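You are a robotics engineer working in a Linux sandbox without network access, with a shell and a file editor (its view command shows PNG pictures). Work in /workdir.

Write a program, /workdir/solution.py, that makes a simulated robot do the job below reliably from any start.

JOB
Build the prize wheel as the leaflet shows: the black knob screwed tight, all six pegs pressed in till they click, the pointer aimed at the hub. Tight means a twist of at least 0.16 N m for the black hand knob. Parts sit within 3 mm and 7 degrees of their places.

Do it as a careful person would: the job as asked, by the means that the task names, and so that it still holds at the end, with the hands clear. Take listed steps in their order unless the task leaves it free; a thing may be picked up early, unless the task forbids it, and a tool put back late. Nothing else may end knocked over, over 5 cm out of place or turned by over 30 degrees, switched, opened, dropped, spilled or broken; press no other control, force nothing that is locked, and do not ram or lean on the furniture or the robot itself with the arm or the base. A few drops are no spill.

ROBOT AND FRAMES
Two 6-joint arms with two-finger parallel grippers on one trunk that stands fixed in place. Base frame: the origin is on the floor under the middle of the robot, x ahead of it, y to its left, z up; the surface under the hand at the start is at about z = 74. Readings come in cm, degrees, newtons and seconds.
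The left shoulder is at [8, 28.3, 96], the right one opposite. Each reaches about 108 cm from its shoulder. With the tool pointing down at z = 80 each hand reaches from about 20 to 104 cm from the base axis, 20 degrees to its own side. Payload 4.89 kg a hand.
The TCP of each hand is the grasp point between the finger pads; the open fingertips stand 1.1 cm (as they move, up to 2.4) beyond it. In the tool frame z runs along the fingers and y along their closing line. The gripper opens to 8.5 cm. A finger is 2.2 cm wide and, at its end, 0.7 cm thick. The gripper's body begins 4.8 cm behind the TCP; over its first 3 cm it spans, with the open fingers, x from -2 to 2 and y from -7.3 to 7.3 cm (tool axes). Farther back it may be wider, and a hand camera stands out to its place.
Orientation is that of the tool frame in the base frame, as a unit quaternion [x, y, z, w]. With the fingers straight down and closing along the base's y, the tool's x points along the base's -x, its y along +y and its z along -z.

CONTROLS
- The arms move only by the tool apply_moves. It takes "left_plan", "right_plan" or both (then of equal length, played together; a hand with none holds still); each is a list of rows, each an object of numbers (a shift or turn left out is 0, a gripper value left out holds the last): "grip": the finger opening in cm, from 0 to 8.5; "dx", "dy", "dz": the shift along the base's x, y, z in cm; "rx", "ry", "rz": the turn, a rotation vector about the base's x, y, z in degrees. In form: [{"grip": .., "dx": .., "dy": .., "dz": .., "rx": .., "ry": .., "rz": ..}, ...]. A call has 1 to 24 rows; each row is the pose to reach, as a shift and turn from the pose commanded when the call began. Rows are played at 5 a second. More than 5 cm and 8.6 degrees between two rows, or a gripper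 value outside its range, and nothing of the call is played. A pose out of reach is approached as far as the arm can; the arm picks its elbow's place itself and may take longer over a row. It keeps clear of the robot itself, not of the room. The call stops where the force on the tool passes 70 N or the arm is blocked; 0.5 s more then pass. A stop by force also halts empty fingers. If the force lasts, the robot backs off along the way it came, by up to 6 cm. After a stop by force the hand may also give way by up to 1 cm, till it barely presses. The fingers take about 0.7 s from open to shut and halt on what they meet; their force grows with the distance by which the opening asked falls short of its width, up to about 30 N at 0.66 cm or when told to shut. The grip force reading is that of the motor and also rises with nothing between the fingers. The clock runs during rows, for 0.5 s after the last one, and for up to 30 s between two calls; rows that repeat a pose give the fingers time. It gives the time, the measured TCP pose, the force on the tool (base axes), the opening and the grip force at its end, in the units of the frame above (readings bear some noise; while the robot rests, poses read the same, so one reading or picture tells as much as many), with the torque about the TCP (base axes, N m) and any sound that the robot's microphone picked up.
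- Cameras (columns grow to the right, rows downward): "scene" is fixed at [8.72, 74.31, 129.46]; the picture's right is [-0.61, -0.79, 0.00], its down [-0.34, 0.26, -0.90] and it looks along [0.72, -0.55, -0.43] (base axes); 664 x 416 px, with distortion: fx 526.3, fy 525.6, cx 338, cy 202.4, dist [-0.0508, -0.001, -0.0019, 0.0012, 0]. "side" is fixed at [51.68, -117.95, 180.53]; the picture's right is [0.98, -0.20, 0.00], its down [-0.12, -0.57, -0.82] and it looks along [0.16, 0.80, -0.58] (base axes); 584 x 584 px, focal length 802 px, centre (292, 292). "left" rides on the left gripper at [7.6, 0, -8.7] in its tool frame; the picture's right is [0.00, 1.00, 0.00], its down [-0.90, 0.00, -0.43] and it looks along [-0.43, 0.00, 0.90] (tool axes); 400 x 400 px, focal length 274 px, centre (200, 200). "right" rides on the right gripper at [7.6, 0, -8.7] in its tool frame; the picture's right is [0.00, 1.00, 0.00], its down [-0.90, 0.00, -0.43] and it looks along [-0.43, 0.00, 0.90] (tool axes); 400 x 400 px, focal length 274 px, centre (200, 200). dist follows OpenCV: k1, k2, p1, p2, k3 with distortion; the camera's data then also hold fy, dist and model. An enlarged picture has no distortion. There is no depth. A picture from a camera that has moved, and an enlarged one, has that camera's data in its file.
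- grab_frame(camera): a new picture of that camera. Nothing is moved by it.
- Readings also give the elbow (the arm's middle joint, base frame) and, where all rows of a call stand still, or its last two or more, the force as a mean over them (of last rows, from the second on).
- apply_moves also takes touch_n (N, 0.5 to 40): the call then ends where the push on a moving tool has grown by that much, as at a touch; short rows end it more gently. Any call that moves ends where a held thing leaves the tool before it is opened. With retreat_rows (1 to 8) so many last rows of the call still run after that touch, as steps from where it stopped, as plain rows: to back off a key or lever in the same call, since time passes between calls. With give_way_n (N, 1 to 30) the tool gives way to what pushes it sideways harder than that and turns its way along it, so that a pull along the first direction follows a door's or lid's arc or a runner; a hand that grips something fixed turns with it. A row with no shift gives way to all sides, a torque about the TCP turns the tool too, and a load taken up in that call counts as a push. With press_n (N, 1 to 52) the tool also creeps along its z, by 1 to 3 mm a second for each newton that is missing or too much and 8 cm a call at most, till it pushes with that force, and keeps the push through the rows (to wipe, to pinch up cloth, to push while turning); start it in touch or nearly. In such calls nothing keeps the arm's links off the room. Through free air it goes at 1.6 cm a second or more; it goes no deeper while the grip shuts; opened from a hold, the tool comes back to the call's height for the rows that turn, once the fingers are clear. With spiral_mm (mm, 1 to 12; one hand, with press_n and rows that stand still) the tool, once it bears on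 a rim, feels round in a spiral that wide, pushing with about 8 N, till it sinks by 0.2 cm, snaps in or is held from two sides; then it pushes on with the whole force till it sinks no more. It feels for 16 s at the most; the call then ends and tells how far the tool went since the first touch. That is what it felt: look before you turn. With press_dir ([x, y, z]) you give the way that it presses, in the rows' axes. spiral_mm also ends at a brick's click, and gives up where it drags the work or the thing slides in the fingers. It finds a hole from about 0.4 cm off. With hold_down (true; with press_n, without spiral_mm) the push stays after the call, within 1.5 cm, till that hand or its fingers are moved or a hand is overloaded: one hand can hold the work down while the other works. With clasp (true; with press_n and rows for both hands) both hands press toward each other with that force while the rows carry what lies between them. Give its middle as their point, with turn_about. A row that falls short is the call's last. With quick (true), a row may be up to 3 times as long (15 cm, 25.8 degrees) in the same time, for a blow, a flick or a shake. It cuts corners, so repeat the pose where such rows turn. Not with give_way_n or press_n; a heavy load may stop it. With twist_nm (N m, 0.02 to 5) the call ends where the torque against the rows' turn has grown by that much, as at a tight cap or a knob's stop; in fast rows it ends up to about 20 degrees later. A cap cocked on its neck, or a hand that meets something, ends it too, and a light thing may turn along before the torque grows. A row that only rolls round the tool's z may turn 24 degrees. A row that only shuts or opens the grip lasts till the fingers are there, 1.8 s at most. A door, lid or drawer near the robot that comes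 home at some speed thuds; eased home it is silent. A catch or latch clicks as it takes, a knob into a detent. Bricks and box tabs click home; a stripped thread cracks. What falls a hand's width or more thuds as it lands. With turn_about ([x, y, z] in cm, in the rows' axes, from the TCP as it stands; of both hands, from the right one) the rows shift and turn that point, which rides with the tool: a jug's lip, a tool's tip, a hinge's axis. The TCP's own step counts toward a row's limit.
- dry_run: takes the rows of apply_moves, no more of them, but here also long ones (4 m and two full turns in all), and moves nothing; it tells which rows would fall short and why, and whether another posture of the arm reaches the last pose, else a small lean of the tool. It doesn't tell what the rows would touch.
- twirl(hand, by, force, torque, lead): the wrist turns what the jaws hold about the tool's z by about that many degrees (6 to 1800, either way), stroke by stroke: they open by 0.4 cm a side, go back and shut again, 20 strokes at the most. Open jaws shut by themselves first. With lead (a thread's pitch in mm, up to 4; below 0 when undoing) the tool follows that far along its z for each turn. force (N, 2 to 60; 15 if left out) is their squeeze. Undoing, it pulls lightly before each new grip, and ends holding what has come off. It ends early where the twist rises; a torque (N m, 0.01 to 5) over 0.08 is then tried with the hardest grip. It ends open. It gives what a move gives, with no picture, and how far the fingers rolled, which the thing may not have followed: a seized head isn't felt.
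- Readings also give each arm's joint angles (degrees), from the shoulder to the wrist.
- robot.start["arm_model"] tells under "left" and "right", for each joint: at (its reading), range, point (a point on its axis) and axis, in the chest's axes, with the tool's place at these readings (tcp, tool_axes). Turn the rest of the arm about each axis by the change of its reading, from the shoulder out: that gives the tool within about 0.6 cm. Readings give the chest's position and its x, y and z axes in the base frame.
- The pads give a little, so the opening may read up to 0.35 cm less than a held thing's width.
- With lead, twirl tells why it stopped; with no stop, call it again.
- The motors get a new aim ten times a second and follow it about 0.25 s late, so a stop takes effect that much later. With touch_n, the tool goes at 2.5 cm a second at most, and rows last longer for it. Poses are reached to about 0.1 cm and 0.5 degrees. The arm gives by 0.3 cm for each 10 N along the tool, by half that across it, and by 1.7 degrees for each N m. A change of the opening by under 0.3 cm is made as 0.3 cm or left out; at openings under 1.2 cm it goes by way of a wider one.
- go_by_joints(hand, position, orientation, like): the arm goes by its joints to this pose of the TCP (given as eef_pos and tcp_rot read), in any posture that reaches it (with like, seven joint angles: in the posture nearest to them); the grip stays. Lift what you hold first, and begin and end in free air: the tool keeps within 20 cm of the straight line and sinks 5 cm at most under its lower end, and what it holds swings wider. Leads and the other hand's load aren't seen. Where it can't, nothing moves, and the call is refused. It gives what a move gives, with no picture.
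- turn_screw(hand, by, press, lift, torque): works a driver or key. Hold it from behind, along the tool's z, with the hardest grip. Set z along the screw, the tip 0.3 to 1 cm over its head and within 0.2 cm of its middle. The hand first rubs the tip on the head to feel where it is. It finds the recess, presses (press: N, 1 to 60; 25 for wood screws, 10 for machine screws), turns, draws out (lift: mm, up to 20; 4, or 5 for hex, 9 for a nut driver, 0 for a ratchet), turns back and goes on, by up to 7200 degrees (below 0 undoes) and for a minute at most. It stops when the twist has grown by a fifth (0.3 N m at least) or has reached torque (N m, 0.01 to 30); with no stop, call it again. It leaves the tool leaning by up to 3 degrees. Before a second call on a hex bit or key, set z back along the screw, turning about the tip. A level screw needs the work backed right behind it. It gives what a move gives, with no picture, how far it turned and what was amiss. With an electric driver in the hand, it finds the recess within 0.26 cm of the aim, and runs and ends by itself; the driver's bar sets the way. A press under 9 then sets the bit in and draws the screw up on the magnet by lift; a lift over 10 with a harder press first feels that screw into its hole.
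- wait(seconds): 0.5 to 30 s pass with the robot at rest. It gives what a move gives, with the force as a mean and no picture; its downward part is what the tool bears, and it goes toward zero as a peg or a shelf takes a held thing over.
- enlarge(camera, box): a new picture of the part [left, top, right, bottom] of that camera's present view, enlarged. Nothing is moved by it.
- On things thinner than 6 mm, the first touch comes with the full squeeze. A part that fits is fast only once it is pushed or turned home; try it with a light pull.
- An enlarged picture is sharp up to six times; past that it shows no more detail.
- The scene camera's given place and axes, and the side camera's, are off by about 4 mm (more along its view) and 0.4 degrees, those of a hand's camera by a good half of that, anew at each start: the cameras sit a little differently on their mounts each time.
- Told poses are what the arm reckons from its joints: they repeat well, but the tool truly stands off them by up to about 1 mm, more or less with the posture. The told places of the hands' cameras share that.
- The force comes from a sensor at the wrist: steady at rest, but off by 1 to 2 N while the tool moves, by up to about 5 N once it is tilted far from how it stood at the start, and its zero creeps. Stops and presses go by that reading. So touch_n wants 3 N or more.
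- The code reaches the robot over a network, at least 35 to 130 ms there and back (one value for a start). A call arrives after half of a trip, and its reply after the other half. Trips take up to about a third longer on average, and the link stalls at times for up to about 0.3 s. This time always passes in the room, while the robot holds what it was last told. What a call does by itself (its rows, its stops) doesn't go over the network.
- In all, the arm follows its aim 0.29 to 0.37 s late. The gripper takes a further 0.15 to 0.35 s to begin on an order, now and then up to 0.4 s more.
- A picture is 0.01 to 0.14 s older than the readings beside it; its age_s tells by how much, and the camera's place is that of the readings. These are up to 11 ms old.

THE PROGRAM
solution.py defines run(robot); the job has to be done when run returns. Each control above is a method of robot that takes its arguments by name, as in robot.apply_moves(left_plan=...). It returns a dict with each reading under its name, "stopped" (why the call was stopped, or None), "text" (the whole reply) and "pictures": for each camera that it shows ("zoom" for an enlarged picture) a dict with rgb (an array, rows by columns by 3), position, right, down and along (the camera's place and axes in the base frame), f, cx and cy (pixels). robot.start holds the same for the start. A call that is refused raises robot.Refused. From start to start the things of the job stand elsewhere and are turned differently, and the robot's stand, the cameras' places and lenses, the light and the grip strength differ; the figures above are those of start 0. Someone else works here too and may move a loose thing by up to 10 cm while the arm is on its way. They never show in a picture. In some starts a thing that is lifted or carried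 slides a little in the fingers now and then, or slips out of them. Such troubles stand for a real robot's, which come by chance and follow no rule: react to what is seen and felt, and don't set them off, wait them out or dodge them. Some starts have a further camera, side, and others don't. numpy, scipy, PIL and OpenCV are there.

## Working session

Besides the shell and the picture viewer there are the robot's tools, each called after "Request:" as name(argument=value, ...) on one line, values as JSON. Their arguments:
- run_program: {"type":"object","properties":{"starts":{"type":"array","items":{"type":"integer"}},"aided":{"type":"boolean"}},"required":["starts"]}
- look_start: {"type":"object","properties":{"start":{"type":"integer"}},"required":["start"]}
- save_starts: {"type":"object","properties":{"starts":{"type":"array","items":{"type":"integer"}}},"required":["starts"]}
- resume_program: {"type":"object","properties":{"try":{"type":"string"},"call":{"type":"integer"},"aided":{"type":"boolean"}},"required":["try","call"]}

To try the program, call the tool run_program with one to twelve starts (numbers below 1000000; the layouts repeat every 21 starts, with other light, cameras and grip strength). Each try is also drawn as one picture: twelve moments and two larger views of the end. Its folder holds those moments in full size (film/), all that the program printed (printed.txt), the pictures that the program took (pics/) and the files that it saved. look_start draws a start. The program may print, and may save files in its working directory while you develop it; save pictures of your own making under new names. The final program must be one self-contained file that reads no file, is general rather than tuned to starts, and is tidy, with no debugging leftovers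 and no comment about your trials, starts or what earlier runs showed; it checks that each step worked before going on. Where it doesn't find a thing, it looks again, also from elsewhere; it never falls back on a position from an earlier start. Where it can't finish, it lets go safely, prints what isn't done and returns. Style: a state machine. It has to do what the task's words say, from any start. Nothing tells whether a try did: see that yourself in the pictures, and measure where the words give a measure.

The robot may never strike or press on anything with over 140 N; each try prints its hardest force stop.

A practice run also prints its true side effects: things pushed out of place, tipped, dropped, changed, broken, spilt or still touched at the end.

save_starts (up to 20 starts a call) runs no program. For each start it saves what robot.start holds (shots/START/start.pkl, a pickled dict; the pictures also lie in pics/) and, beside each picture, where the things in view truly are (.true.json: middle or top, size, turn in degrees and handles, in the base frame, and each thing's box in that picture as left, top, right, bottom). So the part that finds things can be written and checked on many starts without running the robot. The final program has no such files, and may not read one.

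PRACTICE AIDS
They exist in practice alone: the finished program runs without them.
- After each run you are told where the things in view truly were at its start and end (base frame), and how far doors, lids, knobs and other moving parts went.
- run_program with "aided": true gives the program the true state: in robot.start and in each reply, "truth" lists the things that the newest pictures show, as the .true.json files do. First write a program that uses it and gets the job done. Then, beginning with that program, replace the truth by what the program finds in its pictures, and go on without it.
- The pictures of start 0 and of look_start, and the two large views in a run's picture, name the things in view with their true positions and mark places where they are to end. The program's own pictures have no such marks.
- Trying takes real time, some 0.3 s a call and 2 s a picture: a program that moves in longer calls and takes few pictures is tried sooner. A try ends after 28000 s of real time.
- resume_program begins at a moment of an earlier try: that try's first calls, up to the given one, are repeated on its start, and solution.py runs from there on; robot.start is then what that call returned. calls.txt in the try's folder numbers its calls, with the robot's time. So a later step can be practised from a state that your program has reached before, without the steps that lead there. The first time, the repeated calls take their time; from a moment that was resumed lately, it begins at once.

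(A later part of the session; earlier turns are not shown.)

```bash
cd /workdir; sed -n 1,330p solution.py
```

```text
"""Builds the prize wheel: disc, wheel, washer, knob, six pegs, post and pointer, in the leaflet's order.

Parts are found with the hand cameras by fitting their outlines, carried by whichever hand
reaches both ends, and set in by touch. Lengths are in cm, angles in degrees, poses are 4 x 4
matrices in the base frame, but with heights counted from the table. A part's origin is the
middle of the face that it sits on.
"""
import enum
import functools
import itertools
import math
from dataclasses import dataclass

import cv2
import numpy as np
from numpy.linalg import inv, norm
from scipy import ndimage, signal
from scipy.optimize import least_squares
from scipy.spatial.transform import Rotation


# ---------------------------------------------------------------------------- geometry

def frame(xyz=(0, 0, 0), yaw=0.0, pitch=0.0):
    """The pose at xyz that is turned about z by yaw, then about its own y by pitch."""
    cy, sy = math.cos(math.radians(yaw)), math.sin(math.radians(yaw))
    cp, sp = math.cos(math.radians(pitch)), math.sin(math.radians(pitch))
    return np.array([[cy * cp, -sy, cy * sp, xyz[0]],
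                     [sy * cp, cy, sy * sp, xyz[1]],
                     [-sp, 0.0, cp, xyz[2]],
                     [0.0, 0.0, 0.0, 1.0]])


def posed(xyz, axes):
    pose = frame(xyz)
    pose[:3, :3] = axes
    return pose


def nudge(xyz, rotvec):
    return posed(xyz, Rotation.from_rotvec(rotvec, degrees=True).as_matrix())


def raised(pose, dz):
    return frame((0, 0, dz)) @ pose


def tool_at(xyz, yaw=0.0, lean=0.0):
    """A tool pose with a level closing line; the fingers lean from straight down toward the heading yaw."""
    return frame(xyz, yaw, 180.0 - lean)


def apply(pose, points):
    return np.asarray(points, float) @ pose[:3, :3].T + pose[:3, 3]


def wrap(angle, period=360.0):
    return (angle + period / 2) % period - period / 2


def heading(vector):
    return math.degrees(math.atan2(vector[1], vector[0]))


def direction(angle):
    return np.array([math.cos(math.radians(angle)), math.sin(math.radians(angle)), 0.0])


def yaw_of(pose):
    return wrap(heading(pose[:3, 1]) - 90)


def lean_of(tool):
    return math.degrees(math.atan2(tool[:3, 2] @ direction(yaw_of(tool)), -tool[2, 2]))


def tilt_of(pose):
    return math.degrees(math.acos(np.clip(pose[2, 2], -1, 1)))


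def upturned(pose):
    return tilt_of(pose) > 135


def turned(pose, angle, point):
    """The pose turned about the upright through a point."""
    return frame(point, angle) @ frame(-np.asarray(point)) @ pose


def apart(a, b):
    """The level distance between two poses."""
    return norm(a[:2, 3] - b[:2, 3])


def ramp(value, low, high):
    return np.clip((value - low) / (high - low), 0, 1)


def band(value, *corners):
    """0 outside the outer two of four corners, and 1 between the inner two."""
    return ramp(value, *corners[:2]) - ramp(value, *corners[2:])


def lathe(*profile, at=(0, 0), sides=48):
    """The corners of a convex turned body, given as (radius, height) pairs."""
    a = np.arange(sides) * 2 * np.pi / sides
    return np.vstack([np.c_[at[0] + r * np.cos(a), at[1] + r * np.sin(a), np.full(sides, z)] for r, z in profile])


def prism(corners, *heights):
    return np.array([(x, y, z) for z in heights for x, y in corners], float)


def block(*profile, at=(0, 0)):
    """The corners of a convex square body, given as (side, height) pairs."""
    return np.array([(at[0] + i * side / 2, at[1] + j * side / 2, z)
                     for side, z in profile for i in (-1, 1) for j in (-1, 1)], float)


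def star(*heights):
    """The knob's six-lobed head as convex pieces; a hollow lies toward x."""
    rim = [direction(a)[:2] * (1.657 - 0.131 * math.cos(math.radians(6 * a))) for a in np.arange(0, 367.5, 7.5)]
    return [prism([-0.2 * rim[i + 1], *rim[i:i + 3]], *heights) for i in range(0, 48, 2)]


# ---------------------------------------------------------------------------- the kit

def tint(view, red, blue, red_spread, blue_spread):
    """How well each pixel matches a hue, from 0 to 1. Hues are log ratios against the table's green."""
    return np.exp(-0.5 * (((view.red - red) / red_spread) ** 2 + ((view.blue - blue) / blue_spread) ** 2))


def patch_sizes(mask):
    """For each pixel of a mask, the size of the patch that it belongs to."""
    labels = ndimage.label(mask)[0]
    return np.bincount(labels.ravel())[labels]


def cloth(view):
    return tint(view, 0.0, 0.0, 0.10, 0.14)


def off_cloth(view):
    return 1 - cloth(view)


def white(view):
    return tint(view, 0.215, 0.10, 0.09, 0.11) * ramp(view.light, -0.9, -0.4)


def bright(view):
    return white(view) * ramp(view.light, -0.2, 0.2)


def black(view):
    return tint(view, 0.22, 0.17, 0.11, 0.11)


def dull_black(view):
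    neutral = ramp(view.red + view.blue, 0.1, 0.3) * ramp(-np.abs(view.red - view.blue), -0.3, -0.15)
    return neutral * ramp(-view.light, -0.45, -0.1)


def dark(view):
    return ramp(np.median(view.light) - view.light, 0.35, 1.1)


def glossy_black(view):
    return np.maximum(dull_black(view), dark(view))


def walnut(view):
    return band(view.red, 0.15, 0.4, 0.75, 0.95) * band(view.blue, -0.55, -0.35, 0.05, 0.2)


def birch(view):
    return tint(view, 0.35, -0.05, 0.07, 0.09)


def beech(view):
    sheen = 0.1 * ramp(view.light, 0.25, 0.5)
    return band(view.red, 0.36, 0.46, 0.68, 0.8) * ramp(view.blue, -0.7, -0.55) * ramp(sheen - view.blue, 0.14, 0.26)


def brass(view):
    """Its hue lies between the wheel's yellow and orange. A glint can look like those, but is smaller than a sector."""
    yellowish = ramp(-view.blue, 0.25, 0.7) * band(view.red, 0.05, 0.25, 0.85, 1.1)
    paint = (yellowish > 0.1) & (np.abs(view.red - 0.52) > 0.1) & (view.light > 0.25)
    return yellowish * ~(paint & (patch_sizes(paint) > 10 * view.table_scale ** 2))


def scarlet(view):
    return ramp(view.red, 0.6, 1.1) * ramp(-np.abs(view.blue), -0.6, -0.35)


def painted(view):
    """The wheel's face with its white rim, against the table, the base or its own dark side."""
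    face = np.maximum(bright(view), ramp(np.hypot(view.red - 0.3, view.blue), 0.45, 0.7) * ramp(view.light, -0.5, -0.1))
    return cv2.morphologyEx(face, cv2.MORPH_CLOSE, cv2.getStructuringElement(cv2.MORPH_ELLIPSE, (7, 7)))


SECTOR_HUES = ((0.64, 0.91), (-0.42, 0.70), (-0.54, -0.49), (0.35, -1.10), (0.76, -0.82), (1.37, 0.03))

PEG_TRAY, PARTS_TRAY = 1.55, 2.05
BASE_TOP, AXLE_TOP, SOCKET = 2.0, 7.2, 11.2
WHEEL_SEAT, WHEEL_FACE, HUB_TOP, KNOB_SEAT, POST_SHOULDER = 2.8, 3.8, 5.6, 6.2, 4.6
LEVELS = (0.0, PEG_TRAY, PARTS_TRAY, WHEEL_FACE)        # what a loose part can rest on
HOLE_RING = 7.4
THREAD_PITCH = 0.125
FAIR_FIT, CLOSE_FIT = 0.62, 0.85        # shares of a part's outline that are found in a picture


@dataclass(frozen=True, eq=False)
class Kind:
    name: str
    solid: list             # convex pieces of the whole body
    marks: list             # (pieces, colour): the outlines by which it is located
    blob: object = None     # the colour by which it is first noticed
    fallen: tuple = ()      # (tilt, marks) for each way in which it can lie after a fall
    fallen_fit: float = FAIR_FIT    # how well those marks have to fit
    stands: bool = False    # whether it can be stood up again on the bare table
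    width: float = 0.0      # between the pads
    waist: tuple = (0, 0, 0)    # the point that the pads close on
    tips: float = 0.0       # height of the fingertips over its origin when held
    grips: tuple = ()       # headings in its own frame at which the pads lie flat; none for a round one
    period: int = 0         # the least turn that brings it onto itself; 0 for a round one
    easy_lean: int = 0      # the fingers lean farther than this only where they must
    tray: float = 0.0       # height of its tray
    stroke: float = 0.0     # the way from first touch to its seat

    def points(self):
        return np.vstack(self.solid)

    @property
    def radius(self):
        return norm(self.points[:, :2], axis=1).max()

    @property
    def top(self):
        return self.points[:, 2].max()

    @property
    def bottom(self):
        return self.points[:, 2].min()

    def lying(self, pose):
        return bool(self.fallen) and tilt_of(pose) > 30

    def marks_in(self, pose):
        return min([(0, self.marks), *self.fallen], key=lambda way: abs(way[0] - tilt_of(pose)))[1]

    def turn_spread(self, pose):
        """How far a fit may turn the part; not at all if it looks the same at every turn."""
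        return 30.0 * bool(self.period or self.lying(pose))

    def lowest(self, pose):
        return apply(pose, self.points)[:, 2].min()

    def resting(self, pose, level):
        """The pose moved up or down till the part rests on a level."""
        return raised(pose, level - self.lowest(pose))

    def off_level(self, pose):
        """How far the part would have to rise to rest on the nearest level, or to stand in a hole there."""
        heights = [self.lowest(pose)] + [pose[2, 3]] * (not self.lying(pose))
        return min((level - z for level in LEVELS for z in heights), key=abs)

    def oddness(self, pose):
        """How much a pose speaks against the fit that gave it: off a level, fallen over or sunk into the table."""
        return 0.25 * min(abs(self.off_level(pose)), 1) + 0.04 * self.lying(pose) + 0.2 * (self.lowest(pose) < -0.3)


def _base():
    rounds = np.linspace((9.98, 0.0), (2.72, 10.99), 6)
    slab = [lathe((r, 0), (r, BASE_TOP), at=(x, 0), sides=96) for r, x in rounds]
    axle = [lathe((0.6, BASE_TOP), (0.6, AXLE_TOP))]
    return Kind('base', slab + axle, [([np.vstack([slab[0], slab[-1]])], off_cloth)])


def _disc():
    body = [lathe((2.6, 0), (2.6, 0.8))]
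    return Kind('disc', body, [(body, white)], white,
                width=5.2, waist=(0, 0, 0.5), tips=0.12, easy_lean=10, stroke=AXLE_TOP - BASE_TOP)


def _wheel():
    hub = [lathe((1.667, 1.0), (1.667, 2.7), (1.567, 2.8))]
    holes = [lathe((0.3, 1.0), at=HOLE_RING * direction(a), sides=16) for a in range(0, 360, 60)]
    marks = [([lathe((8.81, 1.0), sides=96)], painted), (holes, dark), (hub, beech)]
    return Kind('wheel', [lathe((8.8, 0), (8.8, 1.0), sides=96)] + hub, marks,
                width=3.31, waist=(0, 0, 2.0), tips=1.2, period=360, easy_lean=15, stroke=AXLE_TOP - WHEEL_SEAT)


def _washer():
    body = [lathe((1.4, 0), (1.4, 0.5))]
    return Kind('washer', body, [(body, brass)], brass,
                width=2.8, waist=(0, 0, 0.35), tips=0.03, easy_lean=6, tray=PARTS_TRAY, stroke=AXLE_TOP - HUB_TOP)


def _knob():
    """On its side it can lie at any roll, so there its head counts as round, and fits less well."""
    body = [lathe((1.0, 0), (1.0, 1.2)), lathe((1.69, 1.2), (1.69, 2.38))]
    dome = [lathe((1.2, 2.38), (0.8, 2.6))]
    fallen = ((58, [(body, glossy_black)]), (90, [(body, glossy_black)]), (180, [(star(1.2), black)]))
    return Kind('knob', body + dome, [(star(2.38), black)], glossy_black, fallen, fallen_fit=0.47, stands=True,
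                width=3.42, waist=(0, 0, 1.8), tips=1.0, grips=tuple(range(0, 360, 60)), period=60,
                stroke=AXLE_TOP - KNOB_SEAT)


def _peg():
    body = [lathe((0.655, 0), (0.655, 1.81), (0.57, 2.05), (0.37, 2.2), sides=32)]
    pin = [lathe((0.3, 0), (0.3, -0.75), (0.18, -0.9), sides=16)]
    fallen = tuple((tilt, [(body, white), (pin, beech)]) for tilt in (90, 180))
    return Kind('peg', body + pin, [(body, white)], white, fallen, fallen_fit=0.5,
                width=1.3, waist=(0, 0, 1.15), tips=0.4, easy_lean=30, tray=PEG_TRAY, stroke=0.9)


def _post():
    body = [block((2.0, 0), (2.0, 2.52)), block((1.1, 2.52), (1.1, 3.6), (0.72, 3.8))]
    tenon = [block((1.4, 0), (1.4, -1.22), (1.1, -1.4))]
    return Kind('post', body + tenon, [(body, beech)], beech, ((90, [(body + tenon, beech)]),), stands=True,
                width=2.0, waist=(0, 0, 1.9), tips=1.2, grips=(0, 90, 180, 270), period=90, easy_lean=30,
                tray=PARTS_TRAY, stroke=1.4)


def _pointer():
    """The tip lies toward -x."""
    head = [(-2.92, 0), (-1.11, 1.4), (-1.11, -1.4)]
    halves = [[(-1.4, 1.1 * s), (2.2, 1.1 * s), (1.71, 0), (-1.4, -1.1 * s)] for s in (1, -1)]
```

```bash
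cd /workdir; sed -n 1360,1870p solution.py
```

```text
    CHECK = enum.auto()
    TURN_BACK = enum.auto()
    RECOVER = enum.auto()
    LEAVE = enum.auto()
    DONE = enum.auto()


class Job:
    """The state machine: each state is the method of its name and returns the next state."""

    def __init__(self, robot):
        self.robot = robot
        self.arms = [Arm(robot, 'left'), Arm(robot, 'right')]
        self.arm = self.arms[0]         # the arm at work
        self.bench = Bench()
        self.step = None                # the step in hand
        self.part = None                # the loose part chosen for it
        self.grasp = None               # how that part is taken
        self.rest = None                # where it is set down on its way, if it takes two grasps
        self.goal = None                # where the held part is to go
        self.lost_at = None             # where the hand was when it last came up empty
        self.tried = []                 # the hand's headings in the picks since the last good one
        self.twist = 0.0                # the most that the knob has borne
        self.clicks = 0                 # fitted pegs that were heard to click
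        self.setbacks = 0

    def run(self):
        state = State.SURVEY
        while state is not State.DONE:
            try:
                state = getattr(self, state.name.lower())()
            except (Setback, self.robot.Refused) as trouble:
                print(f'{state.name.lower()}: {trouble}')
                self.setbacks += 1
                state = State.RECOVER
            if self.setbacks > MAX_SETBACKS and state is State.RECOVER:
                state = State.LEAVE if self.setbacks <= MAX_SETBACKS + 3 else State.DONE
        if self.bench.todo:
            print('not done:', ', '.join(step.kind.name for step in self.bench.todo))
        else:
            print(f'the prize wheel is built: the knob bore {self.twist:.2f} N m, {self.clicks} pegs were heard to click')

    # ------------------------------------------------------------------------ the hands

    def other(self, arm):
        return self.arms[arm is self.arms[0]]

    def park(self, arm):
        """Takes an arm out of the way; a load stays over the table, where it came from."""
        spot = PARKING * (1, arm.side, 1)
        if arm.load:
            arm.travel(arm.aloft(self.part.pose @ inv(arm.hold)))
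        elif norm(arm.pose[:3, 3] - spot) > 3:
            arm.travel(tool_at(spot, arm.outward(spot)))

    def use(self, arm):
        """Gives the table to one arm."""
        self.park(self.other(arm))
        self.arm = arm
        return arm

    def gap(self):
        """How far the held part is above its goal."""
        return (self.arm.pose @ self.arm.hold)[2, 3] - self.goal[2, 3]

    def release(self):
        """Lets go and backs off; the part counts as loose until its step is checked."""
        arm = self.arm
        self.part = Sighting(arm.load, arm.pose @ arm.hold, 1.0)
        self.bench.note(self.part)
        arm.load = None
        arm.set_grip(arm.width + LET_GO)
        arm.go(arm.within_reach(raised(arm.aim, self.part.kind.top + 0.3)), step=1.0)

    def put(self, rest):
        """Sets the held part down by touch."""
        arm = self.use(self.arm)
        turn = best_turn(arm, arm.load, arm.hold, arm.width, rest, self.bench.obstacles())[1]
        tool = rest @ frame(yaw=turn) @ inv(arm.hold)
        arm.travel(arm.within_reach(raised(tool, 1.5 - arm.load.bottom)))
        arm.move(raised(tool, -0.05), step=0.4, touch_n=5)
        self.release()

    def handles(self, step):
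        """The ways to take hold of a fitted part, the easiest first."""
        seat = self.bench.seat(step)
        return find_grasps(self.arms, step.kind, seat, clear_of(seat[:, 3], self.bench.obstacles()))

    def haul(self, kind, grasp, motion):
        """Takes hold of a fitted part, gives it a level motion and lets go."""
        arm = self.use(grasp.arm)
        arm.travel(raised(grasp.tool, kind.top), grip=grasp.width + JAW_GAP)
        arm.go(grasp.tool, step=0.5, touch_n=8)
        arm.set_grip(0)
        arm.move(motion @ arm.aim, step=0.3, touch_n=18)
        arm.set_grip(grasp.width + JAW_GAP)

    def grasps(self, part, snug=True):
        """The ways to take a loose part, the easiest first; one from a side that was tried in vain counts as harder."""
        grasps = find_grasps(self.arms, part.kind, part.pose, self.bench.around(part), snug)
        for grasp in grasps:
            grasp.cost += 3 * sum(abs(wrap(yaw_of(grasp.tool) - yaw)) < 40 for yaw in self.tried)
        return sorted(grasps, key=lambda grasp: grasp.cost)

    def direct_way(self, part):
        """The cost and the grasp that take a part to its seat in one go."""
        return easiest(self.grasps(part), part.kind, part.pose, self.bench.seat(self.step), self.bench.obstacles(but=part))

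    # ------------------------------------------------------------------------ the cameras

    @property
    def view_turn(self):
        """After each setback things are looked at from another side."""
        return VIEW_TURNS[self.setbacks % len(VIEW_TURNS)]

    def stations(self, places=STATIONS):
        """Views of the table from one place after another."""
        for point in np.c_[places, np.zeros(len(places))]:
            free = [arm for arm in self.arms if arm.load is None]
            arm = self.use(min(free, key=lambda arm: norm(arm.shoulder - point)))
            arm.travel(arm.vantage(point, 23), grip=WIDE)
            yield arm.look()

    def wheel_views(self):
        """Near views of the fitted wheel, a quarter at a time."""
        arm, wheel = self.arm, self.bench.wheel
        if wheel is not None:
            middle = apply(wheel, (0, 0, WHEEL_FACE - WHEEL_SEAT))
            self.use(arm).travel(arm.vantage(middle, 15, self.view_turn), grip=WIDE)
            for angle in range(45, 360, 90):
                yield arm.look(middle + 4.5 * direction(yaw_of(arm.pose) + angle), 12)

    def search(self, found):
        """Looks over the table until found() holds; tells whether it came to that."""
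        views = self.stations()
        while not found():
            view = next(views, None)
            if view is None:
                return False
            self.bench.scan(view)
        return True

    def measure_base(self):
        """Measures the base from above, or seeks it, and returns the view. A hand with the wheel in it can't see it."""
        bench, worker = self.bench, self.arm
        try:
            for _ in range(4):
                arm = self.use(self.other(worker) if worker.load is WHEEL else worker)
                middle = apply(bench.base, (2.5, 0, 0))
                arm.travel(arm.vantage(middle, 22), grip=None if arm.load else WIDE)
                view = arm.look_past()
                if not bench.track([view], whole=True):
                    if not bench.spot_base(arm.look_past()) and not any(map(bench.spot_base, self.stations())):
                        break
                elif norm(apply(bench.base, (2.5, 0, 0)) - middle) < 1.5:
                    return view
            raise Setback('the base is nowhere to be seen')
        finally:
            self.arm = worker

    def examine(self, part):
        """Measures a loose part from two sides. Tells whether it is there, and forgets it if not."""
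        arm, kind, bench = self.arm, part.kind, self.bench
        above = arm.vantage(part.middle, 12 + kind.radius / 2, self.view_turn)
        views = []
        for aside in (-3.5, 3.5):
            arm.travel(arm.within_reach(above @ frame((0, aside, 0))), grip=WIDE)
            views.append(arm.look(part.middle, 2 * kind.radius + 6))
        seen = [new for new in bench.spot(kind, views[0]) if new.near(part, 3)]
        seen.sort(key=lambda new: norm(new.middle - part.middle))
        pose, quality = measure(kind, views, [new.pose for new in seen if new.same(seen[0])] + [part.pose])
        fair = kind.fallen_fit if kind.lying(pose) else FAIR_FIT
        there = quality > fair and kind.lowest(pose) > -0.3 and filled(kind, views[0], pose) > 0.5
        bench.forget(part)
        if not there:
            bench.mistaken.append(part)
        if not there or kind.lowest(pose) < 0.3 or kind.lying(pose):
            view = arm.look()
            bench.scan(view)
            bench.trays = tray_edges(view)
        if there:
            part.pose, part.score = pose, 1.0
            bench.note(part)
        return there

    def glance(self, part, slack, rise=0.0, fair=0.4):
        """Makes sure from near that a loose part is still in its place, and corrects that place."""
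        kind = part.kind
        view = self.arm.look(part.middle, 2 * kind.radius + 4)
        pose, quality = refine(kind.marks_in(part.pose), [view], part.pose, slack, rise, turn=kind.turn_spread(part.pose))
        if quality < fair or apart(pose, part.pose) > 2 * slack:
            self.bench.forget(part)
            raise Setback(f'the {kind.name} is not where it was')
        part.pose = raised(pose, part.pose[2, 3] - pose[2, 3])

    # ------------------------------------------------------------------------ states

    def survey(self):
        """Looks till the base and a part of each kind are seen well. What stays unsure is sought again in its turn."""
        bench = self.bench
        self.search(bench.complete)
        if bench.base is None or not bench.rounds():
            bench.mistaken.clear()
            raise Setback('the kit is nowhere to be seen')
        return State.CALIBRATE

    def calibrate(self):
        """Finds how each camera sits on its hand, and the table's height, from several views of a round part."""
        bench = self.bench
        for arm in reversed(self.arms):
            if arm.calibrated:
                continue
            part = bench.yardstick(arm)
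            bench.mistaken.append(part)
            self.use(arm).travel(arm.vantage(part.middle, 16), grip=WIDE)
            self.glance(part, 1.0, rise=1.0, fair=FAIR_FIT)
            middle, views = part.middle, []
            for turn, lean, spot in CALIBRATION_VIEWS:
                arm.go(arm.within_reach(tool_at(middle, arm.outward(middle) + turn, lean) @ frame(-np.array(spot))))
                views.append(arm.look(middle, 2 * part.kind.radius + 3.5))
            mount, pose, quality = fit_mount(part.kind, views, part.pose)
            if quality < 0.7:
                bench.forget(part)
                raise Setback(f'the {arm.name} camera could not be calibrated')
            arm.mount, arm.calibrated = mount, True
            arm.table += pose[2, 3] - part.pose[2, 3]
            arm.aim = raised(arm.aim, part.pose[2, 3] - pose[2, 3])
        bench.mistaken.clear()
        self.measure_base()
        return State.CHOOSE

    def choose(self):
        """Takes the next step; of the holes, the farthest comes first, so that no peg stands in the hand's way."""
        bench = self.bench
        if not bench.todo:
            return State.TURN_BACK
        alike = [step for step in bench.todo if step.kind is bench.todo[0].kind]
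        self.step = max(alike, key=lambda step: norm(bench.seat(step)[:2, 3] - self.arms[0].shoulder[:2]))
        return State.FIND if placeable(self.arms, self.step.kind, bench.seat(self.step), bench.fixtures()) else State.PULL

    def pull(self):
        """Draws a base that stands too far off into reach, by the knob or else the wheel's hub."""
        bench = self.bench
        bench.trays = tray_edges(self.measure_base())
        handle = next((step for step in reversed(bench.built) if step.kind in (WHEEL, KNOB)), None)
        grasps = handle and self.handles(handle)
        shift = bench.way_into_reach(self.arms) if grasps else None
        if shift is not None:
            self.haul(handle.kind, grasps[0], frame(shift))
        raise Setback(f'the seat of the {self.step.kind.name} was out of reach')

    def find(self):
        """Chooses a part and measures it: first one that is in the way or was dropped, then the surest and handiest."""
        kind, bench = self.step.kind, self.bench
        bench.trays = NO_OBSTACLES
        if not self.search(lambda: bench.sightings(kind)):
            bench.mistaken.clear()
            self.setbacks += 2
            raise Setback(f'the {kind.name} is nowhere to be seen')
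        ways = {part: self.direct_way(part) for part in bench.sightings(kind)}

        def rank(part):
            off_tray = abs(part.pose[2, 3] - kind.tray) > 0.1
            dropped = off_tray and self.lost_at is not None and apart(part.pose, self.lost_at) < 20
            in_the_way = part.sure and apart(part.pose, bench.base) < 11
            return min(ways[part][0], 12) * (kind is PEG) - 25 * part.score - 20 * dropped - 40 * in_the_way
        self.part = min(ways, key=rank)
        grasp = ways[self.part][1]
        self.use(grasp.arm if grasp else min(self.arms, key=lambda arm: norm(arm.shoulder - self.part.middle)))
        return State.PLAN if self.examine(self.part) else State.FIND

    def plan(self):
        """Chooses hand and grasp. A part that can't go to its seat in one grasp goes to a free place first."""
        part, bench = self.part, self.bench
        self.grasp, self.rest = self.direct_way(part)[1], None
        if self.grasp:
            return State.PICK
        grasps = self.grasps(part) or self.grasps(part, snug=False)
        if not grasps:
            return State.DRAG
        best = math.inf, None, None
        for view in self.stations(RELAY_STATIONS):
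            spots = free_spots(view, part.kind.width / 2 + 2.6)[:6]
            way = plan_rest(grasps, part.kind, part.pose, spots, bench.seat(self.step), bench.obstacles(but=part), self.arms)
            best = min(best, way, key=lambda way: way[0])
            if best[0] < DEAD_END:
                break
        _, self.grasp, self.rest = best
        if self.grasp is None:
            bench.forget(part)
            raise Setback(f'there is no free place for the {part.kind.name}')
        return State.PICK

    def drag(self):
        """Draws a part that the fingers can't get round into the open, under the shut fingertips."""
        part, obstacles = self.part, self.bench.around(self.part)
        top = (*part.middle[:2], apply(part.pose, part.kind.points)[:, 2].max())
        tools = [tool_at(top, yaw, lean) @ frame((0, 0, -tip_length(0))) for yaw in range(0, 360, 30) for lean in (0, 15)]
        ways = [(strain(arm, tool, 0, 3, obstacles), arm, tool) for arm in self.arms for tool in tools]
        cost, arm, tool = min(ways, key=lambda way: way[0])
        self.bench.forget(part)
        if cost < math.inf:
            self.use(arm).travel(raised(tool, 1.5), grip=0)
            arm.move(raised(tool, -0.3), step=0.25, touch_n=4)
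            arm.move(frame(way_out(part.kind, part.pose, obstacles)) @ arm.aim, step=0.25, press_n=4, press_dir=DOWN)
        raise Setback(f'the {part.kind.name} was hemmed in')

    def pick(self):
        """Takes the part after a last look, and tells by the opening that it is between the pads."""
        grasp, part, kind = self.grasp, self.part, self.part.kind
        arm, hold = self.use(grasp.arm), inv(grasp.tool) @ part.pose
        above = apply(part.pose, kind.points)[:, 2].max() - arm.lowest(grasp.tool) + 0.5
        hover = arm.vantage(part.middle, 10) if kind.lying(part.pose) else arm.within_reach(raised(grasp.tool, above + 1.5))
        self.tried.append(yaw_of(grasp.tool))
        arm.travel(hover, grip=grasp.width + JAW_GAP)
        self.glance(part, 0.4)
        tool = part.pose @ inv(hold)
        if kind.lying(part.pose):
            arm.travel(raised(tool, above + 1.5))
        arm.go(raised(tool, above), step=1.0)
        arm.go(tool, step=0.5, touch_n=8)
        arm.set_grip(0)
        self.bench.forget(part)
        if abs(arm.opening - grasp.width) > (0.4 if grasp.snug else grasp.width / 2):
            arm.set_grip(grasp.width + JAW_GAP)
            raise Setback(f'the fingers did not get hold of the {kind.name}')
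        arm.load, arm.width, arm.hold = kind, arm.opening, inv(arm.pose) @ part.pose
        arm.hold[1, 3] = hold[1, 3]
        if kind is KNOB and apart(part.pose, self.bench.base) < 0.5:
            self.goal = part.pose
            return State.THREAD
        arm.go(raised(arm.aim, 0.8 - kind.bottom), step=0.4)
        self.lost_at, self.tried = None, []
        return State.AIM if self.rest is None else State.SET_DOWN

    def set_down(self):
        """Puts the part on its resting place, from where it is taken anew."""
        self.put(self.rest)
        self.setbacks += 1
        return State.FIND if self.setbacks <= MAX_SETBACKS else State.LEAVE

    def aim(self):
        """Carries the part near its seat, backed off so that the camera sees past it, and measures the seat."""
        arm, step, bench = self.use(self.arm), self.step, self.bench
        kind, seat = step.kind, bench.seat(step)
        cost, turn = best_turn(arm, kind, arm.hold, arm.width, seat, bench.obstacles())
        if cost == math.inf:
            self.rest = self.part.pose
            return State.SET_DOWN
        tool = seat @ frame(yaw=turn) @ inv(arm.hold)
        back = (step.hover + self.setbacks % 3) / tool[2, 2] ** 2
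        views = []
        for aside in (5, -5) if kind is WHEEL else (0,):
            (arm.go if views else arm.travel)(arm.within_reach(tool @ frame((0, aside, -back))))
            views.append(arm.look_past(seat[:3, 3], 5) if step.marks else arm.look_past())
        if step.marks:
            bench.hide(views[0], KNOB, PEG)
            seen, quality = refine(step.marks, views, seat, 0.4, turn=0)
            found = quality > 0.5 and apart(seen, seat) < 0.5
            seat = seen if quality > FAIR_FIT else seat
        else:
            found, seat = bench.track(views, whole=False), bench.seat(step)
        if not found:
            raise Setback(f'the seat of the {kind.name} is not where it was')
        self.goal = seat @ frame(yaw=turn)
        return State.INSERT

    def insert(self):
        """Lowers the part by touch; where it bears on a rim, the hand feels for the hole."""
        arm, kind = self.arm, self.step.kind
        tool = self.goal @ inv(arm.hold)
        arm.snapped = False
        arm.go(arm.within_reach(raised(tool, self.step.hover)), raised(tool, kind.stroke + 1.0), step=1.5)
        arm.move(raised(tool, -0.05), step=0.25, touch_n=5)
        if kind is KNOB:
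            return State.THREAD
        entered = kind.stroke - 0.3
        for force in (6, 10, 10, 14, 14):
            if arm.snapped or self.gap() < (entered if kind is PEG else 0.07):
                break
            if force > 6 and self.gap() > entered:
                arm.press(force, spiral_mm=4)
            else:
                arm.press(force, rows=8)
            if self.gap() > 0.3 and kind is not PEG:
                arm.move(raised(arm.aim, -self.gap() - 0.05), step=0.25, touch_n=5)
        if self.gap() > entered - 0.1 * (kind is not PEG) and not arm.snapped:
            raise Setback(f'the {kind.name} does not go in')
        if kind is PEG:
            return State.CLICK
        self.release()
        return State.CHECK

    def thread(self):
        """Turns the knob under a light push, then tries it with a light pull."""
        arm, axis = self.arm, self.goal[:3, 3]
        for _ in range(2):
            arm.press(3)
            arm.screw(axis, arm.roll + MAX_ROLL, 6, press_n=3, press_dir=DOWN, twist_nm=0.1)
            arm.ease_off()
            level = arm.aim
            if arm.move(raised(level, 0.6), step=0.06, touch_n=3):
                arm.go(level)
                return State.TIGHTEN
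            arm.screw(axis, arm.roll - MAX_ROLL, 8)
        raise Setback('the knob has not caught the thread')

    def tighten(self):
        """Runs the knob down in strokes, and ends in small steps till the wrist feels it tight."""
        arm, axis = self.arm, self.goal[:3, 3]
        self.twist = 0.0
        for _ in range(MAX_STROKES):
            arm.set_grip(KNOB.width + JAW_GAP)
            zero = arm.twist
            arm.screw(axis, -KNOB.period * ((MAX_ROLL + 15 - arm.roll) // KNOB.period), 8)
            arm.set_grip(0)
            if arm.screw(axis, arm.roll + MAX_ROLL, 3.5, THREAD_PITCH, twist_nm=0.1):
                for _ in range(8):
                    if self.twist < KNOB_AIM:
                        arm.screw(axis, 3, 1)
                        self.twist = max(self.twist, arm.twist - zero)
            if self.twist > KNOB_TIGHT:
                break
        self.release()
        if self.twist <= KNOB_TIGHT:
            raise Setback('the knob does not get tight')
        return State.CHECK

    def click(self):
        """Presses the peg in the fingers till it snaps in, or till it slides in them."""
        arm = self.arm
        for force in (12, 15, 20, 27):
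            if not arm.snapped and self.gap() > -0.2:
                arm.wring((arm.pose @ arm.hold)[:3, 3], 6, force)
        self.release()
        return State.CHECK if arm.snapped else State.PRESS

    def press(self):
        """Presses a peg that stands in its hole with the shut fingertips."""
        arm, top = self.arm, apply(self.goal, (0, 0, PEG.top))
        tool = arm.facing(top, tip_length(0))
        arm.travel(raised(tool, 1.5), grip=0)
        for force in (15, 25, 35):
            if not arm.move(raised(tool, -0.6), step=0.25, touch_n=5):
                raise Setback('the peg has fallen out of its hole')
            if arm.pose[2, 3] - tool[2, 3] < 0.1:
                return State.CHECK
            arm.wring(top, 15, force)
            arm.ease_off()
            arm.go(raised(tool, 1.5), step=0.5)
            if arm.snapped:
                return State.CHECK
        raise Setback('the peg has not clicked')

    def check(self):
        """Looks whether the part is on its seat, and where base and wheel stand now."""
        step, bench = self.step, self.bench
        bench.forget(self.part)
        bench.enter(step, done=True)
        view = self.measure_base()
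        if step.kind is not WHEEL and filled(step.kind, view, bench.seat(step)) < 0.25:
            bench.enter(step, done=False)
            raise Setback(f'the {step.kind.name} is not on its seat')
        self.clicks += step.kind is PEG and self.arm.snapped
        self.setbacks = 0
        return State.CHOOSE

    def turn_back(self):
        """Where the work has turned the wheel, turns it back by a peg."""
        bench = self.bench
        for _ in range(2):
            if abs(bench.drift) <= MAX_DRIFT:
                break
            grasps = [grasp for step in bench.built if step.kind is PEG for grasp in self.handles(step)]
            if grasps:
                self.haul(PEG, min(grasps, key=lambda grasp: grasp.cost), turned(frame(), -bench.drift, bench.wheel[:3, 3]))
                self.measure_base()
        if abs(bench.drift) > MAX_DRIFT:
            print(f'not done: the wheel is still turned by {bench.drift:.0f} degrees')
        return State.LEAVE

    def recover(self):
        """Backs off and looks again at what may have changed. A part that keeps failing is put back and taken anew."""
        arm, bench = self.arm, self.bench
        if not all(a.calibrated for a in self.arms):
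            return State.SURVEY
        if arm.move(arm.aloft(arm.aim), step=0.5, touch_n=7) and arm.load:
            self.release()
        if arm.load:
            self.measure_base()
            if self.setbacks % 3 == 0 and self.rest is None:
                self.rest = self.part.pose
            return State.AIM if self.rest is None else State.SET_DOWN
        self.lost_at = frame((*arm.aim[:2, 3], 0))
        arm.travel(arm.vantage(self.lost_at[:3, 3], 23), grip=WIDE)
        below = arm.look()
        for view in (self.measure_base(), below, *self.wheel_views()):
            bench.scan(view)
        return State.CHOOSE

    def leave(self):
        """Puts back what is still held and takes both hands clear."""
        if self.arm.load:
            self.put(self.part.pose)
        for arm in self.arms:
            self.park(arm)
        return State.DONE


def run(robot):
    Job(robot).run()
```

```bash
cd /workdir; sed -n 700,960p solution.py
```

```text
# ---------------------------------------------------------------------------- the arms

WIDE = 8.5
MOUNT = posed((7.57, 0, -8.65), np.array([[0, 1, 0], [-0.9026, 0, -0.4305], [-0.4305, 0, 0.9026]]).T)
ARM_LENGTH, WRIST_OFFSET, WRIST_LINK, WRIST_TO_TCP = 81.7, 13.4, 10.0, 24.2
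TABLE = 74.0                # a first guess; each arm measures the table's height for itself
CRUISE = 10.4               # the lowest point of hand and load travels this far over the table
PARKING = np.array([44.0, 46.0, 26.0])      # for the left hand, and mirrored for the right
DOWN = [0.0, 0.0, -1.0]
PRESS_GIVE = 0.054          # cm for each newton


class Setback(Exception):
    """A step went wrong, and the job has to look again before it goes on."""


def tip_length(opening):
    """How far the fingertips stand beyond the TCP."""
    return float(np.interp(opening, (0, 1.3, 2.5, 4.0, 5.5, 7.0, 8.5), (2.36, 2.39, 2.35, 2.2, 1.96, 1.58, 1.06)))


def box(*layers):
    """The corners of a body in the tool frame, from layers of (least x, most x, least y, most y, z)."""
    return np.array([(x, y, z) for x0, x1, y0, y1, z in layers for x in (x0, x1) for y in (y0, y1)], float)


def hand_pieces(opening):
    """The fingers, their links and the palm, as convex pieces in the tool frame."""
    tip, half = tip_length(opening), opening / 2
    finger = [box((-0.85, 0.85, half, half + 0.7, tip), (-1.1, 1.1, half, half + 0.7, tip - 0.4),
                  (-1.1, 1.1, half, half + 0.7, tip - 3.8)),
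              box((-0.8, 0.8, half + 0.7, half + 1.0, tip - 0.65), (-0.8, 0.8, half + 0.7, half + 1.45, tip - 1.1),
                  (-1.3, 1.3, half + 0.5, half + 1.45, tip - 3.6)),
              box((-1.6, 1.6, half + 0.1, half + 2.6, tip - 3.6), (-2, 2, 0.7 + 0.3 * half, 6.4 + 0.22 * half, -6.5))]
    return finger + [piece * (1, -1, 1) for piece in finger] + [box((-2, 2, -3, 3, -4.8), (-2, 2, -3, 3, -6.5))]


@functools.lru_cache(None)
def hand_points(opening):
    """Points along all edges of the hand, with its camera and what stands out behind, in the tool frame."""
    rear = [box((6.3, 9.8, -1.5, 1.5, -8.0), (6.3, 9.8, -1.5, 1.5, -11.2)),
            box((-5.3, 6.3, -1.5, 1.5, -8.0), (-5.3, 6.3, -3.8, 3.8, -11.7))]
    pairs = np.array([pair for piece in hand_pieces(opening) + rear for pair in itertools.combinations(piece, 2)])
    share = np.linspace(0, 1, 7)[:, None, None]
    points = (pairs[:, 0] * (1 - share) + pairs[:, 1] * share).reshape(-1, 3)
    return points[np.unique(np.round(points / 0.45), axis=0, return_index=True)[1]]


class Arm:
    """One arm with its gripper and camera. The closing line is always kept level."""

    def __init__(self, robot, name):
        self.robot, self.name, self.reading = robot, name, robot.start
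        self.side = 1 if name == 'left' else -1
        self.shoulder = np.array([6.0, 42.0 * self.side, 96.0 - TABLE])
        self.mount, self.table, self.calibrated = MOUNT, TABLE, False
        self.aim = self.pose                    # the pose last commanded
        self.snapped = False                    # whether a snap was heard since this was last cleared
        self.load, self.hold = None, None       # the kind of part in the fingers and its pose in the tool frame
        self.width = None                       # the opening with that part in them

    @property
    def pose(self):
        axes = Rotation.from_quat(self.reading[f'{self.name}_tcp_rot']).as_matrix()
        return raised(posed(self.reading[f'{self.name}_eef_pos'], axes), -self.table)

    @property
    def opening(self):
        return self.reading[f'{self.name}_opening']

    @property
    def force(self):
        return np.array(self.reading[f'{self.name}_wrist_force'])

    @property
    def twist(self):
        """The torque against a clockwise turn."""
        return self.reading[f'{self.name}_torque'][2]

    @property
    def roll(self):
        return self.posture(self.aim)[1]

    def outward(self, point):
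        """The heading of the arm's plane with the wrist over a point."""
        way = point[:2] - self.shoulder[:2]
        return heading(way) + self.side * math.degrees(math.asin(WRIST_OFFSET / max(norm(way), 20)))

    def posture(self, tool):
        """For a tool pose: how much farther the arm could stretch, the wrist's roll and the wrist's first joint."""
        wrist = tool[:3, 3] - WRIST_TO_TCP * tool[:3, 2]
        plane = self.outward(wrist)
        link = np.cross(tool[:3, 2], direction(plane + 90))
        link /= norm(link)
        joint = wrist - WRIST_LINK * link
        spare = ARM_LENGTH - math.hypot((joint - self.shoulder) @ direction(plane), joint[2] - self.shoulder[2])
        return spare, -heading((-tool[:3, 0] @ link, tool[:3, 1] @ link)), joint

    def within_reach(self, tool, margin=0.6):
        """The pose drawn toward the shoulder as far as it has to be."""
        while self.posture(tool)[0] < margin:
            tool = frame(-0.3 * direction(heading(tool[:2, 3] - self.shoulder[:2]))) @ tool
        return tool

    def lowest(self, tool):
        """The height of the lowest point of hand and load."""
        points = hand_points(0.0)
        if self.load:
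            points = np.vstack([points, apply(self.hold, self.load.points)])
        return apply(tool, points)[:, 2].min()

    def aloft(self, tool):
        return self.within_reach(raised(tool, max(CRUISE - self.lowest(tool), 0)))

    def facing(self, point, distance, turn=0.0, floor=0.0):
        """A pose with a point that far ahead of the TCP and the hand above a floor; it leans out as far as needed."""
        for lean in range(0, 30, 5):
            tool = tool_at(point, self.outward(point) + turn, lean * math.cos(math.radians(turn))) @ frame((0, 0, -distance))
            tool = raised(tool, max(floor - self.lowest(tool), 0))
            if self.posture(tool)[0] > 1:
                break
        return self.within_reach(tool)

    def vantage(self, point, distance, turn=0.0):
        return self.facing(point, distance, turn, CRUISE)

    def call(self, control, **arguments):
        """Gives an order. Returns why it was stopped, or None."""
        self.reading = getattr(self.robot, control)(**arguments)
        self.snapped |= 'snap' in str(self.reading.get('heard'))
        stopped = self.reading['stopped'] or ('out of reach' if 'out of reach' in self.reading['text'] else None)
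        # The motors leave a small error standing. Only what goes beyond it tells that the aim has changed.
        pose = self.pose
        shift = np.clip(self.aim[:3, 3] - pose[:3, 3], -0.06, 0.06)
        turn = np.clip(Rotation.from_matrix(self.aim[:3, :3] @ pose[:3, :3].T).as_rotvec(degrees=True), -0.3, 0.3)
        exact = stopped is None and control == 'apply_moves' and 'press_n' not in arguments
        self.aim = posed(pose[:3, 3] + shift, nudge(shift, turn)[:3, :3] @ pose[:3, :3]) if exact else pose
        if self.load and self.opening < self.width - 0.4:
            kind, self.load = self.load, None
            raise Setback(f'the {kind.name} slipped out of the fingers')
        return stopped

    def play(self, rows, **options):
        return self.call('apply_moves', **{f'{self.name}_plan': rows}, **options)

    def move(self, *poses, step=3.5, grip=None, **options):
        """Goes in straight legs through the poses, step cm a row. Returns why it was stopped, or None."""
        def place(tool):
            middle = self.outward(tool[:3, 3])
            return np.r_[tool[:3, 3], middle + wrap(yaw_of(tool) - middle), lean_of(tool)]
        path = []
        for leg in itertools.pairwise((self.aim, *poses)):
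            a, b = map(place, leg)
            margin = min(0.6, *(self.posture(end)[0] for end in leg)) - 0.05
            rows = math.ceil(norm((b - a)[:3]) / step + norm((b - a)[3:]) / 7.5 - 0.05)
            path += [self.within_reach(tool_at(p[:3], *p[3:]), margin) for p in np.linspace(a, b, rows + 1)[1:]]
        return self.follow(path + [poses[-1]], grip, **options)

    def follow(self, path, grip=None, **options):
        """Plays one row for each pose. Returns why it was stopped, or None."""
        for first in range(0, len(path), 20):
            now, leg = self.aim, path[first:first + 20]
            rows = [row(tool[:3, 3] - now[:3, 3], tool[:3, :3] @ now[:3, :3].T, grip) for tool in leg]
            self.aim = leg[-1]
            if stopped := self.play(rows, **options):
                return stopped
        return None

    def go(self, *poses, **options):
        """A move through free air."""
        if self.move(*poses, **options):
            raise Setback(f'the {self.name} arm was stopped on its way')

    def travel(self, goal, grip=None):
        """Goes up, across and down to a pose. An arm that is stopped turns back, so as not to be caught there."""
        start = self.aloft(self.aim)
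        if self.move(start, self.aloft(goal), goal, step=2.5 if self.load else 4.0, grip=grip):
            self.move(self.aloft(self.aim), start, touch_n=10)
            raise Setback(f'the {self.name} arm could not get through')

    def press(self, force, rows=5, **options):
        """Pushes straight down on the spot."""
        return self.play([row()] * rows, press_n=force, press_dir=DOWN, **options)

    def wring(self, axis, angle, force):
        """Pushes down and turns to and fro about the upright through a point, so that what is pushed doesn't bind."""
        path = [turned(self.aim, angle * math.sin(i * math.pi / 6), axis) for i in range(13)]
        self.follow(path, press_n=force, press_dir=DOWN)

    def ease_off(self):
        """Takes back what a push has left the arm's aim below the hand."""
        self.play([row((0, 0, PRESS_GIVE * max(self.force[2], 0)))])

    def screw(self, axis, angle, step, lead=0.0, **options):
        """Turns clockwise straight above a point, step degrees a row, and sinks by lead cm a turn."""
        angles = np.linspace(0, angle, max(math.ceil(abs(angle) / step), 1) + 1)[1:]
        path = [tool_at((*axis[:2], self.aim[2, 3] - lead * a / 360), yaw_of(self.aim) - a) for a in angles]
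        return self.follow(path + path[-1:] * 2, **options)

        self.play([row(grip=opening)])

    def picture(self):
        picture, = self.robot.grab_frame(camera=self.name)['pictures'].values()
        return picture

    def colour(self):
        """The table's colour as this camera shows it, taken at its first look."""
        return table_colour(self.picture()['rgb'])

    def look(self, point=None, size=None):
        """The camera's whole view, or the part that many cm wide round a point, enlarged."""
        if point is None:
            picture = self.picture()
        else:
            whole = self.robot.start['pictures'][self.name]
            side = whole['rgb'].shape[0]
            x, y, depth = apply(inv(self.pose @ self.mount), point)
            half = int(np.clip(whole['f'] * size / max(depth, 1) / 2, side / 12 + 1, side / 2 - 1))
            u, v = (int(np.clip(side / 2 + whole['f'] * a / max(depth, 1), half, side - half)) for a in (x, y))
            picture = self.robot.enlarge(camera=self.name, box=[u - half, v - half, u + half, v + half])['pictures']['zoom']
        axes = Rotation.from_matrix(np.c_[picture['right'], picture['down'], picture['along']] @ MOUNT[:3, :3].T)
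        view = View(picture, self.colour, posed(self.pose[:3, 3], axes.as_matrix()), self.mount)
        view.hide(hand_pieces(self.opening), view.tool)
        return view

    def look_past(self, point=None, size=None):
        """A view in which the part in the fingers counts as hidden too."""
        view = self.look(point, size)
        if self.load:
            view.hide(self.load.solid, view.tool @ self.hold)
        return view


def row(shift=(0, 0, 0), turn=np.eye(3), grip=None):
    values = (*shift, *Rotation.from_matrix(turn).as_rotvec(degrees=True))
    entries = dict(zip(('dx', 'dy', 'dz', 'rx', 'ry', 'rz'), map(float, values)))
    return entries if grip is None else {**entries, 'grip': float(grip)}


# ---------------------------------------------------------------------------- choosing a hand and a grasp

JAW_GAP = 1.2               # the jaws are this much wider than a part that they are about to take
LET_GO = 0.6                # and this much wider than one that they release
LEANS = (0, 3, -3, 6, -6, 10, -10, 15, -15, 20, -20, 25, -25, 30, -30)
RIGHTING_LEANS = (30, 55, 60, -30, -55, -60)    # against the axis of a lying part, so that it can be stood up
REGRASP = 10                # the cost of one more grasp on a part's way
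DEAD_END = 40               # the cost of a resting place from which no grasp leads on
PAD = np.array([(x, 0, -z) for x in np.linspace(-1.1, 1.1, 45) for z in np.arange(0, 3.8, 0.05)
                if abs(x) < 0.86 + 0.625 * z])      # points of a finger pad, from its tip


@dataclass
class Grasp:
    cost: float
    arm: Arm
    tool: np.ndarray
    width: float            # of the part, along the closing line
    snug: bool              # whether the part is held so that it can be fitted; if not, it can only be moved aside
```

```bash
cd /workdir; ls runs/043_start118/pics | awk -F_ '$1>=400' | grep png | tr '\n' ' '; cat dev/footer.py | head -80
```

```text
400_left.png 402_zoom.png 404_zoom.png 406_zoom.png 413_zoom.png 421_left.png 423_zoom.png 425_zoom.png 427_zoom.png 434_zoom.png 442_left.png 446_zoom.png 448_zoom.png 450_zoom.png 457_zoom.png 463_right.png 465_zoom.png 468_zoom.png 472_left.png 476_zoom.png 489_zoom.png 491_zoom.png 492_left.png 494_zoom.png 501_zoom.png 507_left.png 

# ======================= development logging =======================
import time as _time, traceback as _tb, pickle as _pk, sys as _sys
np.set_printoptions(precision=2, suppress=True, linewidth=220)
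_S = {'n': 0, 'truth': {}, 'pic': 0}
import builtins as _bi
_log = open('log.txt', 'w')
def print(*a, **k):
    _bi.print(*a, file=_log, flush=True)
    if a and isinstance(a[0], str) and a[0][:1].isalpha(): _bi.print('#%d' % _S['n'], *a)
def _p(pose): return '[%.2f %.2f %.2f y%.1f t%.1f]' % (*pose[:3, 3], yaw_of(pose), tilt_of(pose))
def _t(pose): return '[%.2f %.2f %.2f y%.1f l%.1f]' % (*pose[:3, 3], yaw_of(pose), lean_of(pose))
_call = Arm.call
def call(self, control, **a):
    try: return _call(self, control, **a)
    finally: _logcall(self, a)
def _logcall(self, a):
    _S['n'] += 1; R = self.reading; r = R['stopped']
    extra = [l for l in R['text'].split('\n') if l.strip() and not l.startswith(('left_', 'right_', 'chest', 'time_s', 'left joints', 'right joints', 'stopped in', 'truth'))]
    o = {k: v for k, v in a.items() if not k.endswith('_plan') and k != 'press_dir'}
    print('   #%d t%.0f %s %s %s F%s T%s o%.2f %s %s' % (_S['n'], R['time_s'], self.name[0], o or '', _t(self.pose), self.force, R[self.name + '_torque'], self.opening, ('STOP ' + r[:330].replace('the force on the tool changed by as much as was asked; the commanded pose now lies on the row\'s line, as far along as the tool got', 'touch')) if r else '', extra or ''))
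Arm.call = call
_View = View.__init__
def vinit(self, picture, *a):
    _View(self, picture, *a); self.rgb = picture['rgb']; _S['n'] += 1; self.n = _S['n']
    self.raw = ({k: picture[k] for k in ('rgb', 'f', 'cx', 'cy')}, *a)
View.__init__ = vinit
_look = Arm.look
def look(self, *a):
    v = _look(self, *a)
    _pk.dump((v.raw, self.opening, self.load and self.load.name, self.hold), open('v%04d.pkl' % v.n, 'wb'))
    return v
Arm.look = look
_fit = fit
def fit(marks, views, place, spread, reach=12, values=None):
    v, q = _fit(marks, views, place, spread, reach, values)
    if _S.get('quiet'): return v, q
    for view in views:
        im = cv2.resize(np.uint8(255 * (view.rgb / 255.) ** .75), None, fx=1.5, fy=1.5, interpolation=cv2.INTER_CUBIC)
        for pieces, colour in marks:
            t = trace(view, pieces, None, place(v, view), 3); px = view.pixels(apply(place(v, view), t.points)); g = t.gaps(place(v, view))
            for p, w, gg in zip(px, t.weights, g): cv2.circle(im, tuple(np.int32(p * 1.5)), 1, (0, 255, 0) if w > .5 and abs(gg) < 2 else (255, 0, 0), -1)
        _S['pic'] += 1; cv2.imwrite('f%04d_%03d_%s_%02d.jpg' % (view.n, _S['pic'], marks[0][1].__name__, q * 99), im[..., ::-1])
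    print('      fit v%d %s q%.2f' % (views[0].n, marks[0][1].__name__, q), v)
    return v, q
_refine = refine
def refine(*a, **k):
    p, q = _refine(*a, **k); _S.get('quiet') or print('        ->', _p(p)); return p, q
def _wrap(name):
    f = getattr(Job, name)
    def g(self):
        print('== %s %s  cpu %.0f' % (name, self.step.kind.name if self.step else '', _time.process_time()))
        r = f(self)
        if name == 'survey': print('   base', _p(self.bench.base)); [print('   ', s.kind.name, _p(s.pose), '%.2f' % s.score) for s in self.bench.loose]
        if name == 'find': print('   chose', _p(self.part.pose), '%.2f' % self.part.score, 'of', ['%.0f,%.0f,%.1f:%.2f' % (*s.pose[:3, 3], s.score) for s in self.bench.sightings(self.step.kind)])
        if name == 'plan' and self.grasp: print('   grasp', self.grasp.arm.name, _t(self.grasp.tool), '%.1f' % self.grasp.cost, self.grasp.snug, self.rest is not None and _p(self.rest))
        if name == 'calibrate': print('   tables', [a.table for a in self.arms])
        return r
    setattr(Job, name, g)
for _s in State:
    if hasattr(Job, _s.name.lower()): _wrap(_s.name.lower())
_gap = Job.gap
def gap(self):
    g = _gap(self)
    if _S.get('gap') != _S['n']: print('      gap %.2f' % g)
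    _S['gap'] = _S['n']; return g
Job.gap = gap
_aim = Job.aim
def aim(self):
    arm = self.arm; kind = arm.load
    try:
        return _aim(self)
    finally:
        tr = arm.robot.last.get('truth')
        if tr and arm.load:
            tr = tr['things'] if isinstance(tr, dict) else tr
            mid = apply(arm.pose @ arm.hold, (-.36 if kind is POINTER else 0, 0, (kind.top + kind.bottom) / 2)) + (0, 0, 74)
            t = min((t for t in tr if 'centre' in t), key=lambda t: norm(np.array(t['centre']) - mid) + 50 * (kind.name not in t['name']))
            d = arm.pose[:3, :3].T @ (np.array(t['centre']) - mid)
```

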